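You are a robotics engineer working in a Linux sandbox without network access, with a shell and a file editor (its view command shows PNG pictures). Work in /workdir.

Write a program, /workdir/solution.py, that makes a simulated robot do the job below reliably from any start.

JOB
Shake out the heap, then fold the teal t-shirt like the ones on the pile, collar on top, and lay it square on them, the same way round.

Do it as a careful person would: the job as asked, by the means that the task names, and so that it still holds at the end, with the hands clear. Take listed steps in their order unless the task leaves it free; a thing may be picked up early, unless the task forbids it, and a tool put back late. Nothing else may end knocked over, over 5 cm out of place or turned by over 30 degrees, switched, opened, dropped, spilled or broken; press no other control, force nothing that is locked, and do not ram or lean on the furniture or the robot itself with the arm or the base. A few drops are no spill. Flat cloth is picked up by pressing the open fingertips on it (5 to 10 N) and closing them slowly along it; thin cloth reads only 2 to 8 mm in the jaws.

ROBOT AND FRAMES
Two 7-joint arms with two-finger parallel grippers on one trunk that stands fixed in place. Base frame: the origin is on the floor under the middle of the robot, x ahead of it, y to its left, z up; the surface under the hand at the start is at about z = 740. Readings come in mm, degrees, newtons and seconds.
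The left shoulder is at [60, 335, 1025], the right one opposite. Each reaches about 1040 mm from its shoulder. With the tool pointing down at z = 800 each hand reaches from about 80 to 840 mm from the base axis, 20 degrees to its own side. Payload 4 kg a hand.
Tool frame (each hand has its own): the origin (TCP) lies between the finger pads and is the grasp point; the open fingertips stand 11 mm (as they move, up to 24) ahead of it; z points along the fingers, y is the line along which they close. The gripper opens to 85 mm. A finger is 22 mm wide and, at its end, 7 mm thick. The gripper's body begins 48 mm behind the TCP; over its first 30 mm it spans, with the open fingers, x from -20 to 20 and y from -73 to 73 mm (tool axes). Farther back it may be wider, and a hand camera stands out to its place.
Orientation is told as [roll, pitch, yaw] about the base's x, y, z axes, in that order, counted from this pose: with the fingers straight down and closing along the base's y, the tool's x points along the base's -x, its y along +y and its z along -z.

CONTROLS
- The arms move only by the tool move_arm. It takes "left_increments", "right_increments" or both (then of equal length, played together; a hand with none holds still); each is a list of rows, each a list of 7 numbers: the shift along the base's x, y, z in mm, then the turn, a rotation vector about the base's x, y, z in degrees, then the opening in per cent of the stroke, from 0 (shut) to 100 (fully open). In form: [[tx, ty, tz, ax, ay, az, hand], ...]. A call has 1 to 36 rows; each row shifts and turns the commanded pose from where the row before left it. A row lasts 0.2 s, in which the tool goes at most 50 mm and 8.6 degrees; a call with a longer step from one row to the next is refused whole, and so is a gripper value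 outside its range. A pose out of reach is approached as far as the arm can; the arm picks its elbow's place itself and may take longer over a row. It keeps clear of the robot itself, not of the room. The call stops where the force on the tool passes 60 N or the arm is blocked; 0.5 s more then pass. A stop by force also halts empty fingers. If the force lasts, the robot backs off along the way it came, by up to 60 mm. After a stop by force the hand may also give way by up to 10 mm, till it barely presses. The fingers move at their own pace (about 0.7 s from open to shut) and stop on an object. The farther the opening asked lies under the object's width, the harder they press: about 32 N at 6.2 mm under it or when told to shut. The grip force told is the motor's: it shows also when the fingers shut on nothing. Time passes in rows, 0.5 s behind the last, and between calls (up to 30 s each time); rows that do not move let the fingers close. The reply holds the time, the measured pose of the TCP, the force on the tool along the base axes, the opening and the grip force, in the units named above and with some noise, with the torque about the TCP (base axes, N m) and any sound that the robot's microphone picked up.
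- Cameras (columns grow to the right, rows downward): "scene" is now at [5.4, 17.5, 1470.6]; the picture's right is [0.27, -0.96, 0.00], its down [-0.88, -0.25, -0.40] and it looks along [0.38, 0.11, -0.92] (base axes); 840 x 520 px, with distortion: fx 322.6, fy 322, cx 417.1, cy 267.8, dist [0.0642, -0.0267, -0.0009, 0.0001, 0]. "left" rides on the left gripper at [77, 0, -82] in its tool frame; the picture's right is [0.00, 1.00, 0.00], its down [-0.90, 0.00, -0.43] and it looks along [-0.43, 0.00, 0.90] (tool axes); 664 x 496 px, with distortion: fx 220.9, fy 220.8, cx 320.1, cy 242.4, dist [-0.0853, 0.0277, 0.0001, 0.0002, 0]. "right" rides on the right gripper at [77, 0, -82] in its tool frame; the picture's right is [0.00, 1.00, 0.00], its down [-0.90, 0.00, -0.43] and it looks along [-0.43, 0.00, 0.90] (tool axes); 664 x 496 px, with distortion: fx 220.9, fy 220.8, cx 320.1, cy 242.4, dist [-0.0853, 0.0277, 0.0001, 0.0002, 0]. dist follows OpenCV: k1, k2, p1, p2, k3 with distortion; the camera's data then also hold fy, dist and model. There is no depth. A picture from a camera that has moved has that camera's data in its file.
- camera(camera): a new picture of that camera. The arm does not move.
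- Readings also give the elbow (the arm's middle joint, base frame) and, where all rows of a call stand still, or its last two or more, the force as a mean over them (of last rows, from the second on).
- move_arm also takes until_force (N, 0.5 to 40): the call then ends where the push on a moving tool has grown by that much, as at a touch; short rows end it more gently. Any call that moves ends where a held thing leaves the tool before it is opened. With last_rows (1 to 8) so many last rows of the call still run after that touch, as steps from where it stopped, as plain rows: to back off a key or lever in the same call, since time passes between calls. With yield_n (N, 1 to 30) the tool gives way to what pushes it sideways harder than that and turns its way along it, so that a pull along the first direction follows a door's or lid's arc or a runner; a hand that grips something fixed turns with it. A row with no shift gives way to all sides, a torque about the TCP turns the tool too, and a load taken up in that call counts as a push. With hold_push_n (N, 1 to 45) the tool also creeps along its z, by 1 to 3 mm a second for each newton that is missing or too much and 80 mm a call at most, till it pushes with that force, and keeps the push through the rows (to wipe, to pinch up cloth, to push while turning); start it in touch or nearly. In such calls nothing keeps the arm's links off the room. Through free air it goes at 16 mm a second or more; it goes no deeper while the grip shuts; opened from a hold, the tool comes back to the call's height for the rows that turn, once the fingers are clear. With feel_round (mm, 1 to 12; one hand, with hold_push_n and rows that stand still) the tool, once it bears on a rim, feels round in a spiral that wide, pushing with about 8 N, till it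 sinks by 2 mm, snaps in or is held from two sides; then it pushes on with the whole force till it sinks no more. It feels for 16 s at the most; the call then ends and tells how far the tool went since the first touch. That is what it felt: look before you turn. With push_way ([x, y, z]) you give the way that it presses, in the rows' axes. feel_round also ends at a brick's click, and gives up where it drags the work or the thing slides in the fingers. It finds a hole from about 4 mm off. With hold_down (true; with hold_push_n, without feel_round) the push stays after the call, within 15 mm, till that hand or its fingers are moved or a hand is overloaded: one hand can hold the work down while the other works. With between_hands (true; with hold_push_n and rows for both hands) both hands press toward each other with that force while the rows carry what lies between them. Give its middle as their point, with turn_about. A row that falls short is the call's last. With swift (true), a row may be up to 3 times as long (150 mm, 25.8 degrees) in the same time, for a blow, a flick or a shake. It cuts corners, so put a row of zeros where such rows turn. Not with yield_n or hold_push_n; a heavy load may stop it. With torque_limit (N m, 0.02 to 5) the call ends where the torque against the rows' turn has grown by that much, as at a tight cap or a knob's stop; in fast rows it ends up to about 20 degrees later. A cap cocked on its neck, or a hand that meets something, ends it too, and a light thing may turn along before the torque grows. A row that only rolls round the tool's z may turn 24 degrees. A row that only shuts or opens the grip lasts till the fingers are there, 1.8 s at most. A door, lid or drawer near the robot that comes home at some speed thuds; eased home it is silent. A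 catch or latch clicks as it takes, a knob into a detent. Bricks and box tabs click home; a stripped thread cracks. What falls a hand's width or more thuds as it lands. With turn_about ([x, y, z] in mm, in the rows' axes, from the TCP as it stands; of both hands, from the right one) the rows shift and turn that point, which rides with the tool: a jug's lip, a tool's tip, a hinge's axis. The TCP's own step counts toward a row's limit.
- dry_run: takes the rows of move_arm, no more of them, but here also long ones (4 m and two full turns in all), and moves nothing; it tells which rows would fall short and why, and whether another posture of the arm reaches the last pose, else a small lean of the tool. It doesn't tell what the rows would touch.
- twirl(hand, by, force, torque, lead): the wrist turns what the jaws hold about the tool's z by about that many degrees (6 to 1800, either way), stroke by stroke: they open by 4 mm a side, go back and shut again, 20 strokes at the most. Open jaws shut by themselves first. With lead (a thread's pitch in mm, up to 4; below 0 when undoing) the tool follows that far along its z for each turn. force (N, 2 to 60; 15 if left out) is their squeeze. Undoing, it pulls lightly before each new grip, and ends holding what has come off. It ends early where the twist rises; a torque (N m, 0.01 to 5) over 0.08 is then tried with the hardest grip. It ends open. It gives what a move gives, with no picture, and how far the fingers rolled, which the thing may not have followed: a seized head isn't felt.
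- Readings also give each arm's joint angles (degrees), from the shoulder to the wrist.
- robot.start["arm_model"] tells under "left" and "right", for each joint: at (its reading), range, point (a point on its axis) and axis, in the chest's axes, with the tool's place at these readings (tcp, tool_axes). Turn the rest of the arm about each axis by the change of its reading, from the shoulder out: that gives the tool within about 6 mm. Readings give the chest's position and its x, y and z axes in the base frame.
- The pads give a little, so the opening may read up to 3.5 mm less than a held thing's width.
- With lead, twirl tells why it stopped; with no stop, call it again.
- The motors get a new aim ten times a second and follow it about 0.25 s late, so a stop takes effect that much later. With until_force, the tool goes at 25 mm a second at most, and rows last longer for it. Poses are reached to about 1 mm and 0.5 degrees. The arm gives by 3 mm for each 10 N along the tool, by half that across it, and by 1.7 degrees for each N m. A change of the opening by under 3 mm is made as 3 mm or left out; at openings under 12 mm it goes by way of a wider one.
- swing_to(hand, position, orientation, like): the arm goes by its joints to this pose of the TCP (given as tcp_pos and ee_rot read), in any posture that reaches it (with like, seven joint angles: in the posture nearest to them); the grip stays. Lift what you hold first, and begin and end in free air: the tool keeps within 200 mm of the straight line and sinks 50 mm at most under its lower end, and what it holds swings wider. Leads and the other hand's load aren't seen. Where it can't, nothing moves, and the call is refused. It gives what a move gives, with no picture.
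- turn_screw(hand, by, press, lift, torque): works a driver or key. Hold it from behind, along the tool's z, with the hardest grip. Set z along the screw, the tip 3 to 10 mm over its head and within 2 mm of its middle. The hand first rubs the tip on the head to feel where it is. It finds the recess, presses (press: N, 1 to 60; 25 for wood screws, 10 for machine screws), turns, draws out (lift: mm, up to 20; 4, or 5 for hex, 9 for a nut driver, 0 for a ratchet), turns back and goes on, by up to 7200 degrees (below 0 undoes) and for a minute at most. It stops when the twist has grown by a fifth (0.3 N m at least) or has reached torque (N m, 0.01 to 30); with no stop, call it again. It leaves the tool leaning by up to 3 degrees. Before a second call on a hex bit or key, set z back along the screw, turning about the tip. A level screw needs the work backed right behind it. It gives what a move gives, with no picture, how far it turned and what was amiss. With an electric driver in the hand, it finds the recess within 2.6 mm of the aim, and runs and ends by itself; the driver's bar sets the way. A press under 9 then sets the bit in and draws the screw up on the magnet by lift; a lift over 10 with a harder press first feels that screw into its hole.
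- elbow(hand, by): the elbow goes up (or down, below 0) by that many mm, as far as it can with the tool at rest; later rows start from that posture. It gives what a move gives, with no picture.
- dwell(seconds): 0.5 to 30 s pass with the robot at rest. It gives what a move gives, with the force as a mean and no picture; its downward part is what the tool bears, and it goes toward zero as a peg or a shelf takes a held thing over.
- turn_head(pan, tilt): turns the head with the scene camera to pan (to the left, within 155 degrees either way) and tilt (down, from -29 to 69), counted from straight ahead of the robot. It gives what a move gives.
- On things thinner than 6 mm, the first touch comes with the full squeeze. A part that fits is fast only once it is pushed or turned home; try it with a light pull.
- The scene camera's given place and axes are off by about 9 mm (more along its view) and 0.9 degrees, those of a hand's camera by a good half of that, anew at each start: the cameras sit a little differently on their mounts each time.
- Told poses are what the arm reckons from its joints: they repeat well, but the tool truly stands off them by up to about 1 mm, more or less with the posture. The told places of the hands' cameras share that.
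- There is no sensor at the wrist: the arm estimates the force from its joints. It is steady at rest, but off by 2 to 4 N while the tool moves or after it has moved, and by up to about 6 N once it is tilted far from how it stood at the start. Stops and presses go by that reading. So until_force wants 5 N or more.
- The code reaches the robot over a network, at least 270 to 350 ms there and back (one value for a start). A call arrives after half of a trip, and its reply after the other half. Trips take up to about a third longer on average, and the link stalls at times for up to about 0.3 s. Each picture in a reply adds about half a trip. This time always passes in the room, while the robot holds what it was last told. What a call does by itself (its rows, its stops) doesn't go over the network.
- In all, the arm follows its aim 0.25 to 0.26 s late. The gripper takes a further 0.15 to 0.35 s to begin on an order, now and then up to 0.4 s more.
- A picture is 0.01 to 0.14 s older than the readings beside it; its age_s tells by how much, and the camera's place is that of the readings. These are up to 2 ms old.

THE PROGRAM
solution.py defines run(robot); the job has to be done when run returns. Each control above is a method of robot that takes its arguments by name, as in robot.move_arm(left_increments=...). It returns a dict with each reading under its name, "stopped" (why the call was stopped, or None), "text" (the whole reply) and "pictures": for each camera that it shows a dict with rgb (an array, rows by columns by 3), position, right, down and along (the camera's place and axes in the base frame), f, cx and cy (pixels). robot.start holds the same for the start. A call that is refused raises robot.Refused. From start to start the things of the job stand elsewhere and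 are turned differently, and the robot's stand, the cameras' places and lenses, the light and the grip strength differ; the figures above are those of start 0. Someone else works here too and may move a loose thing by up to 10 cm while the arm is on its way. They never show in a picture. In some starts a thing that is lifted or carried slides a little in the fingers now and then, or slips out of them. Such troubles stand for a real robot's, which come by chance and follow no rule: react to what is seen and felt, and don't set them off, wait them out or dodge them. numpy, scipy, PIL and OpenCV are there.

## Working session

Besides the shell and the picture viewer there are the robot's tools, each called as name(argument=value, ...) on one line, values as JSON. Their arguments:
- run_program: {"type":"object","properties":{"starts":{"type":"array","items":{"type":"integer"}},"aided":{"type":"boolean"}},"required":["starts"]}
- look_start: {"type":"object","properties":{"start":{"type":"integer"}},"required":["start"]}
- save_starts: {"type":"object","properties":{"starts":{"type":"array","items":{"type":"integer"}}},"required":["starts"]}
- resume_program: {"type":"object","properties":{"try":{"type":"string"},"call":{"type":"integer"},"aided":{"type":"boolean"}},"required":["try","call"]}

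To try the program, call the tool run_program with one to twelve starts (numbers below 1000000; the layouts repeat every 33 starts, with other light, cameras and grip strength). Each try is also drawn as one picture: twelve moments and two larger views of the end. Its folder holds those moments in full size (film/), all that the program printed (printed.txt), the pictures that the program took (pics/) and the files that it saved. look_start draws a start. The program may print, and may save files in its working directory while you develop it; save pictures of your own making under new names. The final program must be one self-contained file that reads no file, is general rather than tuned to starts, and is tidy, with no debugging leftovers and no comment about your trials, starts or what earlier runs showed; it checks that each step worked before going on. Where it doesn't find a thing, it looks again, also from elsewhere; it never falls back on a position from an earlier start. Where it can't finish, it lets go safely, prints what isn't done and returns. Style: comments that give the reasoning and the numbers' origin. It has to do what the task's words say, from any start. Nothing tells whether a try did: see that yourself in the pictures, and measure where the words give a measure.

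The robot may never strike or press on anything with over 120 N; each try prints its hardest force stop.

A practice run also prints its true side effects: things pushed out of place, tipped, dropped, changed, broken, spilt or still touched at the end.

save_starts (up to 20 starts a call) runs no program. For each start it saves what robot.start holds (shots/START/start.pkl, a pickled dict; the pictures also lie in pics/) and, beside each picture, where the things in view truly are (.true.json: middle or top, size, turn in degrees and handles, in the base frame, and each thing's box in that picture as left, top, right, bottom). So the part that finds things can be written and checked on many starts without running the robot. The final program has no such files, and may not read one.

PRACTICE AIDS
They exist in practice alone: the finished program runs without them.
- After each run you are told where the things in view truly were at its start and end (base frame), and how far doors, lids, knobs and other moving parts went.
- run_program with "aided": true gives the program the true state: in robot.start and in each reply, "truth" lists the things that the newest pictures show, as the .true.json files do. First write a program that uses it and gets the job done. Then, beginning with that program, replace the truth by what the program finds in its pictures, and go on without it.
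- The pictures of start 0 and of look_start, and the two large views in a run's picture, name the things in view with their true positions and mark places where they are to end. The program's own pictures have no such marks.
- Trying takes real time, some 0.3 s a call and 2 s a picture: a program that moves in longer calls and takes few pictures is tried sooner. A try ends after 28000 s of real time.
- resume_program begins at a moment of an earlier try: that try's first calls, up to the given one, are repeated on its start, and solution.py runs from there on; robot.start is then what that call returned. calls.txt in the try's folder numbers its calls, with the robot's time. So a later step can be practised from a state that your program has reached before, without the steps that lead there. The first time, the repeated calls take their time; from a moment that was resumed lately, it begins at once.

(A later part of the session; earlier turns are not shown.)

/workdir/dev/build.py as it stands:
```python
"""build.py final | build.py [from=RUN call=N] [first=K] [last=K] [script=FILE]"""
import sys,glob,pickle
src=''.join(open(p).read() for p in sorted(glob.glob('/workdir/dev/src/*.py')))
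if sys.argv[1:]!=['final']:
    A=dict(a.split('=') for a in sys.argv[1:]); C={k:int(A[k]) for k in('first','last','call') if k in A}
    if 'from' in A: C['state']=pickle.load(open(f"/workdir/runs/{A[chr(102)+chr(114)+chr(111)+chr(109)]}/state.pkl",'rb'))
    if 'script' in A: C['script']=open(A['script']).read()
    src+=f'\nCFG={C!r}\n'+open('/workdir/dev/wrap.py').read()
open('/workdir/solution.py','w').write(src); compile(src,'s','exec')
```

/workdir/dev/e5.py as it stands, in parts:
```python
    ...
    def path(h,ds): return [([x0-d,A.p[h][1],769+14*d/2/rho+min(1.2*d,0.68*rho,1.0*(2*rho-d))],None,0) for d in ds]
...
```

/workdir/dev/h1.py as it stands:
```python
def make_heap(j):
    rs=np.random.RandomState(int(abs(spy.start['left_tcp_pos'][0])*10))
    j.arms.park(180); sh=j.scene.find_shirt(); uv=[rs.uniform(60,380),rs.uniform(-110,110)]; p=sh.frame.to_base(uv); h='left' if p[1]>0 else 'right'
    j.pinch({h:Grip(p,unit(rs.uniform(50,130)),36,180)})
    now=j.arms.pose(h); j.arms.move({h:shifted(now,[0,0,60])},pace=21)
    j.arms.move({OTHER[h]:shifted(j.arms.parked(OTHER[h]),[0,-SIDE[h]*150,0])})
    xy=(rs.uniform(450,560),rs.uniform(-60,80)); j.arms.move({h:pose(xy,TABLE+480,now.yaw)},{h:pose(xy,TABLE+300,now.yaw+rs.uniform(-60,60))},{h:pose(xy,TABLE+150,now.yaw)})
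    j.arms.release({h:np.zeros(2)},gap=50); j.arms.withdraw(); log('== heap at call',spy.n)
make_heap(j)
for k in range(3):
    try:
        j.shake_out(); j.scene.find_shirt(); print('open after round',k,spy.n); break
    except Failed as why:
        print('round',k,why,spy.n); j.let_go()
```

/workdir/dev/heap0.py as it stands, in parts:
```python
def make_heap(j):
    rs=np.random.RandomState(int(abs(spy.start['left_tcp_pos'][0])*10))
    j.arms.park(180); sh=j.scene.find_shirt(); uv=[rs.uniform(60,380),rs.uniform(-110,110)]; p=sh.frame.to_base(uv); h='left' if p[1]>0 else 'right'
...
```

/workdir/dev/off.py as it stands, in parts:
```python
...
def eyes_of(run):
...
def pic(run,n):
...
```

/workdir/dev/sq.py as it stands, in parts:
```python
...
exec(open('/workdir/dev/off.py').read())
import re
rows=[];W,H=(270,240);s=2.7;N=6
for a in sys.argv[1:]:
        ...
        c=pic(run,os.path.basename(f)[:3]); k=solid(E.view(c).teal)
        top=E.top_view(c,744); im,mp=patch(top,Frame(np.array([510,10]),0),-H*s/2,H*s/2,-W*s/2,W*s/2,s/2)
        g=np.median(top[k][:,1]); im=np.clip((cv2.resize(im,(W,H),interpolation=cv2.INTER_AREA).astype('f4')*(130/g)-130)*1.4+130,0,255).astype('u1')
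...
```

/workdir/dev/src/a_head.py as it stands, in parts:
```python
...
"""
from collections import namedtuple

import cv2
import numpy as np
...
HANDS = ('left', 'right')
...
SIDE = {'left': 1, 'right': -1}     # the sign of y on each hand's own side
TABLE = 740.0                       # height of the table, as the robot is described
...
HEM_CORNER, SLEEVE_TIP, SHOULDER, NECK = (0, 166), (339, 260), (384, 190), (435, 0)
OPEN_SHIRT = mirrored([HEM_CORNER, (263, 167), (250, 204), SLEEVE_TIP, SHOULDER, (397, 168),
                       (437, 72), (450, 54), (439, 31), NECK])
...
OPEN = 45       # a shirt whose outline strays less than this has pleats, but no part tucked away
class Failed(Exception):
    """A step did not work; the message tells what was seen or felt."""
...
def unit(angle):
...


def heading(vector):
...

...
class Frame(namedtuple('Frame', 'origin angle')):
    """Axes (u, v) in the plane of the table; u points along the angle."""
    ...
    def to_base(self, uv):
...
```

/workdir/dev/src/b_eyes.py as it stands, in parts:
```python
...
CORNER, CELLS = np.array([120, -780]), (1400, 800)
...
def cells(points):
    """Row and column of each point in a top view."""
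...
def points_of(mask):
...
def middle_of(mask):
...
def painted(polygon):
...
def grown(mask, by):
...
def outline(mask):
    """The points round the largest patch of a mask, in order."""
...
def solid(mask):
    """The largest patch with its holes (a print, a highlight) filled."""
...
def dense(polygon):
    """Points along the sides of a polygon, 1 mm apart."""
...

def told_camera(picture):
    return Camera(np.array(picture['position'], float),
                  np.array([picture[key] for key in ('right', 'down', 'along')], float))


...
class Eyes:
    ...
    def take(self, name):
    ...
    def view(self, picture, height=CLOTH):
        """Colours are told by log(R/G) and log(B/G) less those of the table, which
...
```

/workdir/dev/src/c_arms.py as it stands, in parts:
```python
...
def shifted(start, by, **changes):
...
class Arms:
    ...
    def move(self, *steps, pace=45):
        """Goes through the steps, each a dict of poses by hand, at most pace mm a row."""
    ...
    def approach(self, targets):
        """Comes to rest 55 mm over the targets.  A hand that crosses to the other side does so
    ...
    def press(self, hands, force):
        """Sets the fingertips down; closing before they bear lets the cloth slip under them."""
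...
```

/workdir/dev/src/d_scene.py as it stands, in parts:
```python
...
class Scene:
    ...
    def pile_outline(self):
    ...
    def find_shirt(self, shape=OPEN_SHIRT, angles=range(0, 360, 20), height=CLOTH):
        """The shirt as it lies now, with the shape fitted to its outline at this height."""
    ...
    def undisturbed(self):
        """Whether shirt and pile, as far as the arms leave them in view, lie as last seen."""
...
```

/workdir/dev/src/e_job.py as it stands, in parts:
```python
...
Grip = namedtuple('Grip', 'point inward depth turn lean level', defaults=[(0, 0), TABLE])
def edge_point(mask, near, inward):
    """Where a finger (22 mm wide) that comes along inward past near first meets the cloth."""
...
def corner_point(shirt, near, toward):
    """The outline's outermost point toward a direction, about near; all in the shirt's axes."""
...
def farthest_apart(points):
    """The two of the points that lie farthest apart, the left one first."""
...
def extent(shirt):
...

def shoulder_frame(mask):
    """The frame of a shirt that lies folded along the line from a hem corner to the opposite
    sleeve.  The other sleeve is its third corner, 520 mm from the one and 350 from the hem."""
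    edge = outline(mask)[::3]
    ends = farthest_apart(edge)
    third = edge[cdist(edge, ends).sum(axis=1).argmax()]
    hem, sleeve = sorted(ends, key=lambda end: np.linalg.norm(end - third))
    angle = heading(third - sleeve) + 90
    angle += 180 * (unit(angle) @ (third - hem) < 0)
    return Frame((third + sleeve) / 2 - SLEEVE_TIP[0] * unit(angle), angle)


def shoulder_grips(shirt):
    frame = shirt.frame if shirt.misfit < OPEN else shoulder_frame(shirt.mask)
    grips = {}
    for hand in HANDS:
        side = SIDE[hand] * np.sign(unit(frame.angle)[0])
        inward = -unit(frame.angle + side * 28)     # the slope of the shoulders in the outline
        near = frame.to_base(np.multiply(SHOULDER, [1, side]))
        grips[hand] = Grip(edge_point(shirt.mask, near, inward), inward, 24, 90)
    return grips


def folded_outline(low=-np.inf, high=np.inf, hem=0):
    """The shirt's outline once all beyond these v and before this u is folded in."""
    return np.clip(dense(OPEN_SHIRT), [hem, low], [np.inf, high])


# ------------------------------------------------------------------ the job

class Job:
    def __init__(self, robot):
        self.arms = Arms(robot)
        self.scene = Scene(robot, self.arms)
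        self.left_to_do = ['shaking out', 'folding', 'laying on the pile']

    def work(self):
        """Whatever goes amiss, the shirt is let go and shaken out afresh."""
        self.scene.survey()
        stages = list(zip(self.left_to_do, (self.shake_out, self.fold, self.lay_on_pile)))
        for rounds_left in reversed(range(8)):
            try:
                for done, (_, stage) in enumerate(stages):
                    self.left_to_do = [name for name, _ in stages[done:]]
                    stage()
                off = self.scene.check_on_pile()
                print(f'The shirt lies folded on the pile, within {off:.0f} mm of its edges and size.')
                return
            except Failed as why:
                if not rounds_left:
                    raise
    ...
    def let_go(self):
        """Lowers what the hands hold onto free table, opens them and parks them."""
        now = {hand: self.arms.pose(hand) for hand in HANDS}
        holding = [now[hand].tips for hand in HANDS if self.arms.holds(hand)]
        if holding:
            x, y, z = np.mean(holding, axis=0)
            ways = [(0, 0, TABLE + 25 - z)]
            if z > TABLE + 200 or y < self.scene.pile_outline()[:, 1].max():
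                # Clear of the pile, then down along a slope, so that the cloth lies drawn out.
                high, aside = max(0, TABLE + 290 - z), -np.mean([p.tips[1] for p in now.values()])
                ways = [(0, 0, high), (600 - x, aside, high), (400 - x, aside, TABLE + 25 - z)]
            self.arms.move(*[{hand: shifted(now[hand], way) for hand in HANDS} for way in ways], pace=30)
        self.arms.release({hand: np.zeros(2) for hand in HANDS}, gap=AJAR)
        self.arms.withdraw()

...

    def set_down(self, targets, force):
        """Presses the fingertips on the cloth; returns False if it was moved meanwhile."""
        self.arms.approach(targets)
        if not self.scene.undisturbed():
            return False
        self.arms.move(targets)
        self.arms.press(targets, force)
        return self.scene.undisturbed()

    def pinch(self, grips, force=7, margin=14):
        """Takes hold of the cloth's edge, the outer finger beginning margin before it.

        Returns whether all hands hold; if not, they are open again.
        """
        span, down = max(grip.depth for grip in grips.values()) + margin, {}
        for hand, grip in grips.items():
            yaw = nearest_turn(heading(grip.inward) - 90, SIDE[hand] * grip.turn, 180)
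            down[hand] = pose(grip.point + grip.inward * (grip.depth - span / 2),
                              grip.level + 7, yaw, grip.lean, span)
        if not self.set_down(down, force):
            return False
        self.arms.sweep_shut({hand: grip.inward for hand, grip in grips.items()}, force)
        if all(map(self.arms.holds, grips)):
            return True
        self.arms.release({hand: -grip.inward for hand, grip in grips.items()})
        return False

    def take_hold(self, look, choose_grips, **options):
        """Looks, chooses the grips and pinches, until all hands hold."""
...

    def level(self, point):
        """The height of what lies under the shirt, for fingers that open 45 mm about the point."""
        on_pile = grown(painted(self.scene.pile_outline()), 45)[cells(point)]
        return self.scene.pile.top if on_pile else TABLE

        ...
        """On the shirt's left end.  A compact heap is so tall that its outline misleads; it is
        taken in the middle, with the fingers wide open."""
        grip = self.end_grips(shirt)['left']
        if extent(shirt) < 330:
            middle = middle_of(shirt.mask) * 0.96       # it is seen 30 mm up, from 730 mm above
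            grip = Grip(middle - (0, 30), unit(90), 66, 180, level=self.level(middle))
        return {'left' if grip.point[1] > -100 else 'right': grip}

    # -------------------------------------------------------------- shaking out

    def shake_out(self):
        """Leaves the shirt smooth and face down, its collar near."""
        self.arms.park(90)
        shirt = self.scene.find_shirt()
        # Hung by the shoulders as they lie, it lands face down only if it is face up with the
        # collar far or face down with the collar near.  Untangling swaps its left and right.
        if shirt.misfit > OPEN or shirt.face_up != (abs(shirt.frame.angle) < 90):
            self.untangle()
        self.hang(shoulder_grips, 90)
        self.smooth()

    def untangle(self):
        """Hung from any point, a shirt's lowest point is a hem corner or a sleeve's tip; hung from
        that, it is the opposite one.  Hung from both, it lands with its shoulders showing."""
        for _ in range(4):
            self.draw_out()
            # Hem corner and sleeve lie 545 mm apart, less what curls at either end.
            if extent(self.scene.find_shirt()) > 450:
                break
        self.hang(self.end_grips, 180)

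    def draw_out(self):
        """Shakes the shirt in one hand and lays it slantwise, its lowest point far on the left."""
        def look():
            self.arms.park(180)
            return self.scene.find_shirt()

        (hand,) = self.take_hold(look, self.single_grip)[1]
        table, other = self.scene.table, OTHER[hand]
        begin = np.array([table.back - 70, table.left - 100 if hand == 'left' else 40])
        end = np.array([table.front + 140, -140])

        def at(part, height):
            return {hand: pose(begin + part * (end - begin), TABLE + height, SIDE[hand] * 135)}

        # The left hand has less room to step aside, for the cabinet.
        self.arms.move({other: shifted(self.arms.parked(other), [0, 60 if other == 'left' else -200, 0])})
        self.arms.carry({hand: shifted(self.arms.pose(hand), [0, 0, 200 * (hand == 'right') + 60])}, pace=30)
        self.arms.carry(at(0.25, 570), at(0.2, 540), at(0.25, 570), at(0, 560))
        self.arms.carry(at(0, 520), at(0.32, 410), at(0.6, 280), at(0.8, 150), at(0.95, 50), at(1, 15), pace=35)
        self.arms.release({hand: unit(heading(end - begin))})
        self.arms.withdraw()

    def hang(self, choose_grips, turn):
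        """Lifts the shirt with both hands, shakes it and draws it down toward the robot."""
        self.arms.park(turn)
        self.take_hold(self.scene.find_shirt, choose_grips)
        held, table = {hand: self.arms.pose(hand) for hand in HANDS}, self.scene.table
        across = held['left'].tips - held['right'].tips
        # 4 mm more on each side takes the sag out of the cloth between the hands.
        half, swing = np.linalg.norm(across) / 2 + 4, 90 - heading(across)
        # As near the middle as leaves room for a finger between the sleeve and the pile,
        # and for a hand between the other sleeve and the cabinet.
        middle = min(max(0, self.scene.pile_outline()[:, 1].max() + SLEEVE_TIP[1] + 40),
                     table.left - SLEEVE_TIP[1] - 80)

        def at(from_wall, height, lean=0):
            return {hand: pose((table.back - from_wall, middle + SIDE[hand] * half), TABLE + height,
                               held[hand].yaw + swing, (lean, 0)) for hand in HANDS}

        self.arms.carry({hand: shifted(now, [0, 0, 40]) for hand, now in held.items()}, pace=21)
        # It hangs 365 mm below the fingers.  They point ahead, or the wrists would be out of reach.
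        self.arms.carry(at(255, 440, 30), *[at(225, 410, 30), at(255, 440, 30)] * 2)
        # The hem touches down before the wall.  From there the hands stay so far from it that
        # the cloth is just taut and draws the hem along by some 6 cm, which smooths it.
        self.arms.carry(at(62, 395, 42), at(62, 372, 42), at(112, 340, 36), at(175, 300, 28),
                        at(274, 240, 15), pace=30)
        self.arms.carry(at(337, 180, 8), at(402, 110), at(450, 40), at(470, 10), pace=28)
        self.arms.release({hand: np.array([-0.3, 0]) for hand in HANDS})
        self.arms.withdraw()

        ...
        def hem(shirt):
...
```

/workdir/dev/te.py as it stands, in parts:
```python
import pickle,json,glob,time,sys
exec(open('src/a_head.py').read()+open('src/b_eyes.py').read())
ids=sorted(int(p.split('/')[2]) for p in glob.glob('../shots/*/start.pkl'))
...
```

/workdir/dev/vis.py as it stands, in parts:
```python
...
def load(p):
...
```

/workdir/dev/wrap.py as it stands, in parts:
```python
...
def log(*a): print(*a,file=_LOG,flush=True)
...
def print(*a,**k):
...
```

```bash
cd /workdir/dev; sed -i 's/W,H=(270,240);s=2.7;N=6/W,H=(200,180);s=3.6;N=8/; s/^    ims=\[\]$/    ims=[]; prev=None/; s/^        top=E.top_view(c,744)/        if prev is not None and (k^prev).sum()<.06*k.sum(): continue\n        prev=k; top=E.top_view(c,744)/' sq.py; python3 sq.py 044:1:99
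```

```text
(no output)
```

View /workdir/dev/s.jpg

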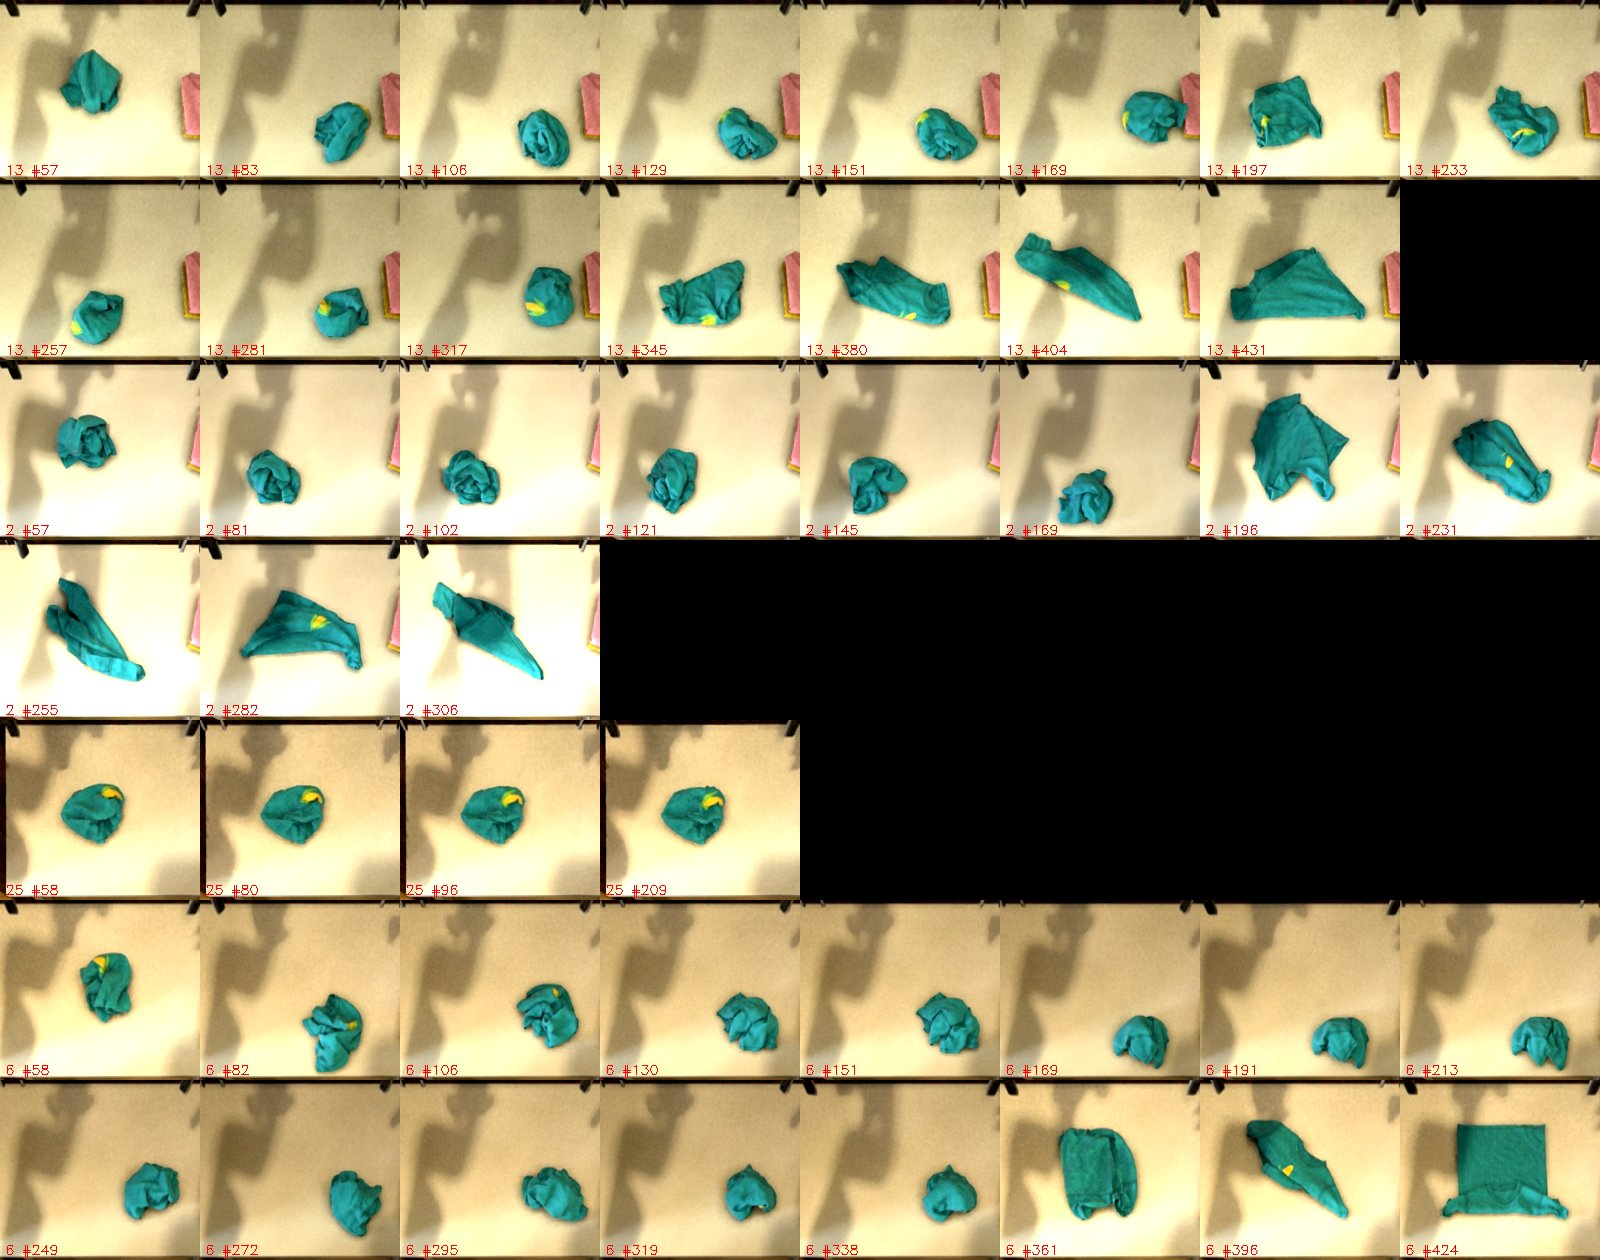

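```bash
cd /workdir/dev; cat > ed.py <<'E'
def edit(p,*pairs):
    p='/workdir/dev/'+p; s=open(p).read()
    for a,b in pairs:
        if isinstance(a,tuple):
            assert s.count(a[0])==1,(a,s.count(a[0])); i=s.index(a[0]); j=s.index(a[1],i); s=s[:i]+b+s[j:]
        else:
            assert s.count(a)==1,(a,s.count(a)); s=s.replace(a,b)
    open(p,'w').write(s)
E
python3 - <<'E'
from ed import edit
edit('src/e_job.py',
(('def shoulder_frame','def folded_outline'),'''def shoulder_grips(shirt):
    grips = {}
    for hand in HANDS:
        side = SIDE[hand] * np.sign(unit(shirt.frame.angle)[0])
        inward = -unit(shirt.frame.angle + side * 28)       # the shoulders' slope in the outline
        near = shirt.frame.to_base(np.multiply(SHOULDER, [1, side]))
        grips[hand] = Grip(edge_point(shirt.mask, near, inward), inward, 24, 90)
    return grips


def hem_grips(shirt):
    """Slantwise on the hem's corners, where front and back are sewn together."""
    grips = {}
    for hand in HANDS:
        side = SIDE[hand] * np.sign(unit(shirt.frame.angle)[0])
        corner = corner_point(shirt, np.multiply(HEM_CORNER, [1, side]), [-1, side])
        grips[hand] = Grip(shirt.frame.to_base(corner), unit(shirt.frame.angle - side * 45), 32, 135)
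    return grips


def sleeve_grips(shirt):
    """On the sleeves of a shirt that lies folded along the line from a hem corner to the opposite
    sleeve.  The other sleeve is its third corner, 520 mm from the one and 350 from the hem."""
    edge = outline(shirt.mask)[::3]
    ends = farthest_apart(edge)
    third = edge[cdist(edge, ends).sum(axis=1).argmax()]
    sleeve = max(ends, key=lambda end: np.linalg.norm(end - third))
    return {hand: tip_grip(shirt, tip) for hand, tip in zip(HANDS, farthest_apart(np.array([sleeve, third])))}


def tip_grip(shirt, tip):
    """On a point that stands out of the outline, closing toward the cloth next to it."""
    cloth = points_of(shirt.mask)
    nearby = cloth[np.linalg.norm(cloth - tip, axis=1) < 50].mean(axis=0)
    return Grip(tip, unit(heading(nearby - tip)), 32, 180)


'''),
('''def folded_outline(low=-np.inf, high=np.inf, hem=0):
    """The shirt's outline once all beyond these v and before this u is folded in."""
    return np.clip(dense(OPEN_SHIRT), [hem, low], [np.inf, high])''','''def folded_outline(low=-np.inf, high=np.inf, hem=0, top=np.inf):
    """The shirt's outline once all beyond these v (low, high) and u (hem, top) is folded in."""
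    return np.clip(dense(OPEN_SHIRT), [hem, low], [top, high])'''),
(('    def level(self, point)','    # -------------------------------------------------------------- shaking out'),'''    def free_edge(self, shirt):
        """The points of the shirt's outline at which a hand has room."""
        edge, table = outline(shirt.mask)[::3], self.scene.table
        edge = edge[np.all((edge > (table.front + 40, table.right + 90))
                           & (edge < (table.back - 60, table.left - 60)), axis=1)]
        if not len(edge):
            raise Failed('the shirt lies where the hands have no room')
        return edge

    def end_grips(self, shirt):
        return {hand: tip_grip(shirt, end) for hand, end in zip(HANDS, farthest_apart(self.free_edge(shirt)))}

    def single_grip(self, shirt):
        """On the shirt's left end.  A compact heap is so tall that only the side toward the
        camera shows where it truly is."""
        edge, middle = self.free_edge(shirt), middle_of(shirt.mask)
        tip = farthest_apart(edge)[0]
        if extent(shirt) < 330:
            tip = edge[(np.linalg.norm(edge - middle, axis=1) - 0.6 * edge @ unit(heading(middle))).argmax()]
        # Fingers that open 46 mm may come down on the pile.
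        on_pile = grown(painted(self.scene.pile_outline()), 30)[cells(tip)]
        grip = tip_grip(shirt, tip)._replace(level=self.scene.pile.top if on_pile else TABLE)
        return {'left' if tip[1] > -100 else 'right': grip}

'''),
("        self.hang(shoulder_grips, 90)\n","        # 4 mm more on each side takes the sag out of the cloth between the hands.\n        self.hang(shoulder_grips, 90, wider=4)\n"),
(('    def untangle','    def draw_out'),'''    def untangle(self):
        """Hung from any point, a shirt's lowest point is a hem corner or a sleeve; hung from that,
        it is the opposite one.  Hung from both, it shows both sleeves; from those, its hem."""
        for _ in range(4):
            self.draw_out()
            # Hem corner and sleeve lie 545 mm apart, less what curls at either end.
            if extent(self.scene.find_shirt()) > 450:
                break
        self.hang(self.end_grips, 180, wider=-8)
        topless = folded_outline(top=SLEEVE_TIP[0])
        if self.scene.find_shirt(topless).misfit > OPEN:
            self.hang(sleeve_grips, 180, wider=0)
        if self.scene.find_shirt(topless).misfit > 2 * OPEN:
            raise Failed('the hem does not show')
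        self.hang(hem_grips, 135, wider=2, shape=topless)

'''),
("end = np.array([table.front + 140, -140])","end = np.array([table.front + 170, -100])"),
("self.take_hold(look, self.single_grip)[1]","self.take_hold(look, self.single_grip, watch=False)[1]"),
("    def hang(self, choose_grips, turn):","    def hang(self, choose_grips, turn, wider, shape=OPEN_SHIRT):"),
("        self.take_hold(self.scene.find_shirt, choose_grips)\n","        self.take_hold(lambda: self.scene.find_shirt(shape), choose_grips)\n"),
('''        # 4 mm more on each side takes the sag out of the cloth between the hands.
        half, swing = np.linalg.norm(across) / 2 + 4,''','''        half, swing = np.linalg.norm(across) / 2 + wider,'''),
(('    def set_down','    def pinch'),'''    def set_down(self, targets, force, watch=True):
        """Presses the fingertips on the cloth; returns False if it was seen to move meanwhile."""
        self.arms.approach(targets)
        if watch and not self.scene.undisturbed():
            return False
        self.arms.move(targets)
        self.arms.press(targets, force)
        return not watch or self.scene.undisturbed()

'''),
("def pinch(self, grips, force=7, margin=14):","def pinch(self, grips, force=7, margin=14, watch=True):"),
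("if not self.set_down(down, force):","if not self.set_down(down, force, watch):"),
("            self.arms.move(*[{hand: shifted(now[hand], way) for hand in HANDS} for way in ways], pace=30)\n",
"            with suppress(Failed):      # cloth that slips out on the way is let go as well\n                self.arms.move(*[{hand: shifted(now[hand], way) for hand in HANDS} for way in ways], pace=30)\n"))
edit('src/a_head.py',("from collections import namedtuple\n","from collections import namedtuple\nfrom contextlib import suppress\n"))
E
cat heap0.py > h1.py; cat >> h1.py <<'E'
make_heap(j)
for k in range(2):
    try:
        j.shake_out(); j.scene.find_shirt(); print('open after round',k,spy.n); break
    except Failed as why:
        print('round',k,why,spy.n); j.let_go()
E
python3 build.py script=h1.py
```

```text
(no output)
```

run_program(starts=[2,6,13,25], aided=true)

```text
start 2: the program ran to its end; ended at 533 s after 276 calls; force stops 0; side effects: none; picture: runs/045_start2/film.png
truly, at the start (base frame, mm): teal t-shirt middle [461.0, 45.0, 742.0], its own corners (two of the hem, then the upper outer ends) [[220.0, 198.0, 742.0], [240.0, -135.0, 742.0], [591.0, -200.0, 743.0], [560.0, 304.0, 743.0]], the middle of its top edge [664.0, 57.0, 742.0], 100% lying open; folded pink t-shirt middle [535.0, -407.0, 771.0], turned -103.0 degrees; folded yellow t-shirt middle [531.0, -417.0, 750.0], turned -105.0 degrees
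truly, at the end (base frame, mm): teal t-shirt middle [460.0, 2.0, 746.0], its own corners (two of the hem, then the upper outer ends) [[509.0, 55.0, 742.0], [345.0, 227.0, 750.0], [668.0, 124.0, 741.0], [351.0, -233.0, 755.0]], the middle of its top edge [583.0, -124.0, 742.0], 73% lying open; folded pink t-shirt middle [535.0, -407.0, 771.0], turned -103.0 degrees; folded yellow t-shirt middle [531.0, -417.0, 750.0], turned -105.0 degrees
The shirt was moved or the fingers missed it; looking again.
round 0 the hem does not show 187
round 1 the hem does not show 269

start 6: the program ran to its end; ended at 612 s after 330 calls; force stops 0; side effects: none; picture: runs/045_start6/film.png
truly, at the start (base frame, mm): teal t-shirt middle [498.0, -27.0, 742.0], its own corners (two of the hem, then the upper outer ends) [[271.0, 145.0, 742.0], [262.0, -187.0, 742.0], [606.0, -282.0, 743.0], [619.0, 222.0, 743.0]], the middle of its top edge [701.0, -32.0, 742.0], 100% lying open; folded pink t-shirt middle [410.0, -454.0, 771.0], turned -100.0 degrees; folded yellow t-shirt middle [407.0, -467.0, 750.0], turned -102.0 degrees
truly, at the end (base frame, mm): teal t-shirt middle [477.0, -3.0, 746.0], its own corners (two of the hem, then the upper outer ends) [[699.0, -140.0, 742.0], [677.0, 166.0, 742.0], [349.0, 149.0, 777.0], [340.0, -197.0, 748.0]], the middle of its top edge [429.0, -23.0, 749.0], 77% lying open; folded pink t-shirt middle [410.0, -454.0, 771.0], turned -100.0 degrees; folded yellow t-shirt middle [407.0, -467.0, 750.0], turned -102.0 degrees
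round 0 a corner of the shirt is not where its outline says 131
The shirt was moved or the fingers missed it; looking again.
round 1 the shirt strays 90 mm from the outline of an open shirt 323

start 13: the program ran to its end; ended at 492 s after 261 calls; force stops 0; side effects: none; picture: runs/045_start13/film.png
truly, at the start (base frame, mm): teal t-shirt middle [485.0, 73.0, 742.0], its own corners (two of the hem, then the upper outer ends) [[249.0, 232.0, 742.0], [259.0, -100.0, 742.0], [608.0, -176.0, 743.0], [592.0, 329.0, 743.0]], the middle of its top edge [688.0, 79.0, 742.0], 100% lying open; folded pink t-shirt middle [451.0, -366.0, 771.0], turned -87.0 degrees; folded yellow t-shirt middle [451.0, -373.0, 750.0], turned -90.0 degrees
truly, at the end (base frame, mm): teal t-shirt middle [488.0, 40.0, 746.0], its own corners (two of the hem, then the upper outer ends) [[702.0, -116.0, 746.0], [707.0, 188.0, 742.0], [385.0, 238.0, 744.0], [341.0, -139.0, 750.0]], the middle of its top edge [419.0, 49.0, 749.0], 80% lying open; folded pink t-shirt middle [451.0, -366.0, 771.0], turned -87.0 degrees; folded yellow t-shirt middle [451.0, -373.0, 750.0], turned -90.0 degrees
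round 0 the hem does not show 147
round 1 the shirt strays 79 mm from the outline of an open shirt 254

start 25: the program ran to its end; ended at 578 s after 303 calls; force stops 0; side effects: none; picture: runs/045_start25/film.png
truly, at the start (base frame, mm): teal t-shirt middle [527.0, -58.0, 742.0], its own corners (two of the hem, then the upper outer ends) [[360.0, 173.0, 742.0], [255.0, -143.0, 742.0], [555.0, -333.0, 742.0], [715.0, 145.0, 743.0]], the middle of its top edge [719.0, -122.0, 742.0], 100% lying open; folded pink t-shirt middle [504.0, -513.0, 771.0], turned -80.0 degrees; folded yellow t-shirt middle [507.0, -515.0, 750.0], turned -82.0 degrees
truly, at the end (base frame, mm): teal t-shirt middle [463.0, -7.0, 749.0], its own corners (two of the hem, then the upper outer ends) [[348.0, 200.0, 755.0], [425.0, 88.0, 741.0], [336.0, -201.0, 745.0], [652.0, 93.0, 743.0]], the middle of its top edge [553.0, -149.0, 742.0], 58% lying open; folded pink t-shirt middle [504.0, -513.0, 771.0], turned -80.0 degrees; potato middle [400.0, 620.0, 1076.0], turned 8.0 degrees
round 0 the hem does not show 171
round 1 the hem does not show 296
```

```bash
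cd /workdir/dev; python3 sq.py 045:1:99
```

```text
(no output)
```

View /workdir/dev/s.jpg

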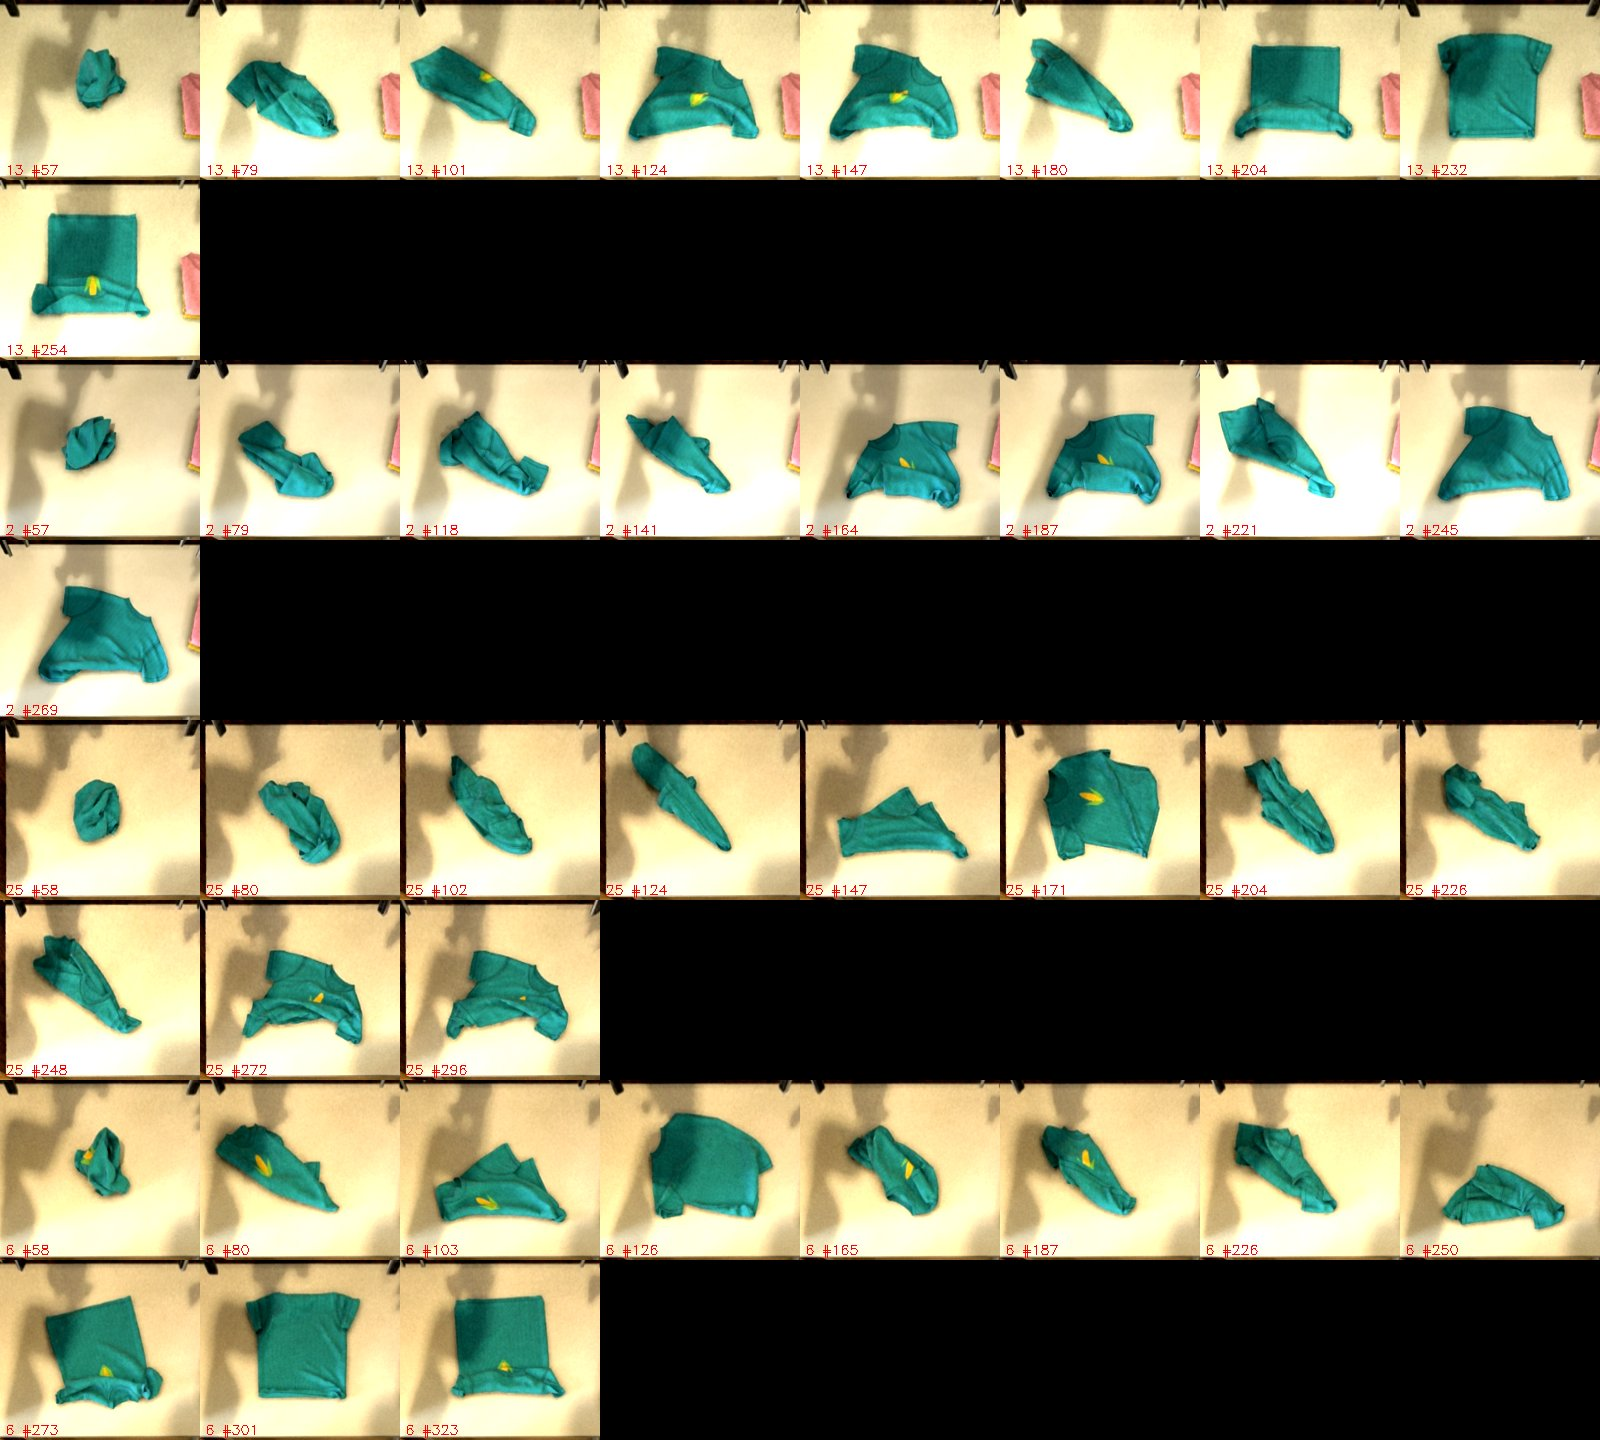

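```bash
cd /workdir/dev; python3 - <<'E'
from ed import edit
edit('src/b_eyes.py',
('''def told_camera(picture):''','''def fit_part(mask, first, last):
    """Slides the open shirt's outline from point first to point last along a patch's outline.

    Returns the shirt's frame where that stretch fits best, and its root mean square distance.
    """
    def evenly(polygon):
        """As complex numbers, anticlockwise."""
        turning = cv2.contourArea(np.float32(polygon), oriented=True)
        return (dense(polygon if turning > 0 else polygon[::-1]) @ [1, 1j])[::4]

    edge = evenly(cv2.approxPolyDP(np.float32(outline(mask)), 2, True)[:, 0])
    model = evenly(OPEN_SHIRT)
    model = np.roll(model, -np.abs(model - complex(*first)).argmin())
    model = model[:np.abs(model - complex(*last)).argmin() + 1]
    stretches = edge.take(np.add.outer(np.arange(len(edge)), np.arange(len(model))), mode='wrap')
    turns = np.exp(1j * np.angle(stretches @ (model - model.mean()).conj()))
    origins = stretches - np.outer(turns, model)
    best = origins.std(axis=1).argmin()
    origin = origins[best].mean()
    return Frame(np.array([origin.real, origin.imag]), np.angle(turns[best], deg=True)), origins[best].std()


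def told_camera(picture):'''))
E
cat > t4.py <<'E'
exec(open('/workdir/dev/off.py').read())
import re
R=[]
for d in sorted(glob.glob('/workdir/runs/04[345]*')):
    run=os.path.basename(d); E,S=eyes_of(run)
    cams=[l for l in open(d+'/log.txt') if re.match(r'#\d+ .* camera .* scene',l)]
    fs=sorted(glob.glob(d+'/pics/*_scene.png'))[-len(cams):]; prev=None
    for l,f in zip(cams,fs):
        if not('find_s' in l): continue
        k=solid(E.view(pic(run,os.path.basename(f)[:3])).teal)
        if prev is not None and (k^prev).sum()<.06*k.sum(): continue
        prev=k; c=np.array(eval(re.search(r'\[\[.*?\]\]',l)[0]))[:,:2]; neck=np.array(eval(re.search(r'neck (\[.*?\])',l)[1]))[:2]
        R.append((run[1:3]+'_'+run[9:]+l.split()[0],np.packbits(k),c,neck))
pickle.dump(R,open('states.pkl','wb'))
E
python3 t4.py; cat > t5.py <<'E'
exec(open('/workdir/dev/off.py').read())
o=[];h=[]
for n,k,c,neck in pickle.load(open('states.pkl','rb')):
    k=np.unpackbits(k).reshape(CELLS)>0
    F,m=fit_part(k,(365,-220),(365,220)); o.append((round(m,1),n,int(np.linalg.norm(F.to_base(NECK)-neck)),int(k.sum()/1000)))
    F,m=fit_part(k,(130,166),(130,-166)); F2,m2=fit_part(k,(130,-166),(130,166)); F,m=(F,m) if 0 else (F,m)
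    h.append((round(min(m,m2),1),n,m<m2,int(np.linalg.norm((F if m<m2 else F2).origin-c[:2].mean(0)))))
print(*[f'{a} {n} e{e} A{A};' for a,n,e,A in sorted(o)[12:44]]); print(*[f'{a} {n} {int(w)} e{e};' for a,n,w,e in sorted(h)[12:28]])
print(sorted(o)[:12:4])
E
python3 t5.py
```

```text
2.1 45_2#269 e5 A105; 2.6 45_13#147 e7 A100; 2.9 45_2#245 e6 A103; 3.3 43_25#129 e3 A80; 3.6 45_13#124 e8 A97; 3.7 45_2#187 e7 A91; 3.9 43_2#159 e8 A92; 5.5 45_2#164 e8 A90; 6.6 45_25#296 e22 A82; 6.7 45_25#102 e217 A48; 7.5 44_2#255 e24 A56; 7.5 45_25#272 e10 A82; 8.4 45_13#79 e64 A64; 8.8 44_13#404 e221 A60; 9.1 43_2#113 e202 A43; 9.1 45_6#126 e255 A125; 9.8 43_2#136 e140 A52; 10.6 45_25#226 e149 A49; 10.7 44_6#396 e24 A54; 11.1 45_25#204 e177 A51; 11.3 44_2#282 e39 A64; 11.4 45_13#232 e33 A123; 11.5 45_6#187 e207 A52; 11.7 44_2#306 e113 A52; 12.2 43_25#105 e171 A51; 12.6 45_13#101 e200 A63; 12.8 43_2#90 e166 A48; 12.9 44_2#196 e25 A84; 13.2 45_2#79 e184 A47; 13.3 44_2#231 e48 A57; 13.4 45_25#248 e101 A54; 13.5 45_25#171 e71 A125;
6.4 45_6#323 1 e4; 6.6 45_13#254 1 e1; 7.0 45_6#273 1 e0; 7.1 44_6#424 1 e5; 7.3 45_13#204 1 e4; 7.9 45_6#301 1 e8; 10.4 45_6#103 1 e297; 11.5 45_6#250 1 e262; 11.8 45_13#232 1 e2; 13.5 45_25#80 1 e125; 14.1 45_25#171 1 e359; 14.1 45_6#165 1 e169; 14.8 45_25#147 1 e284; 15.4 44_2#231 1 e181; 15.4 44_2#282 1 e221; 15.5 44_13#345 1 e113;
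[(np.float64(0.8), '44_2#36', 3, 156), (np.float64(1.0), '45_25#36', 2, 157), (np.float64(1.4), '43_13#39', 4, 156)]
```

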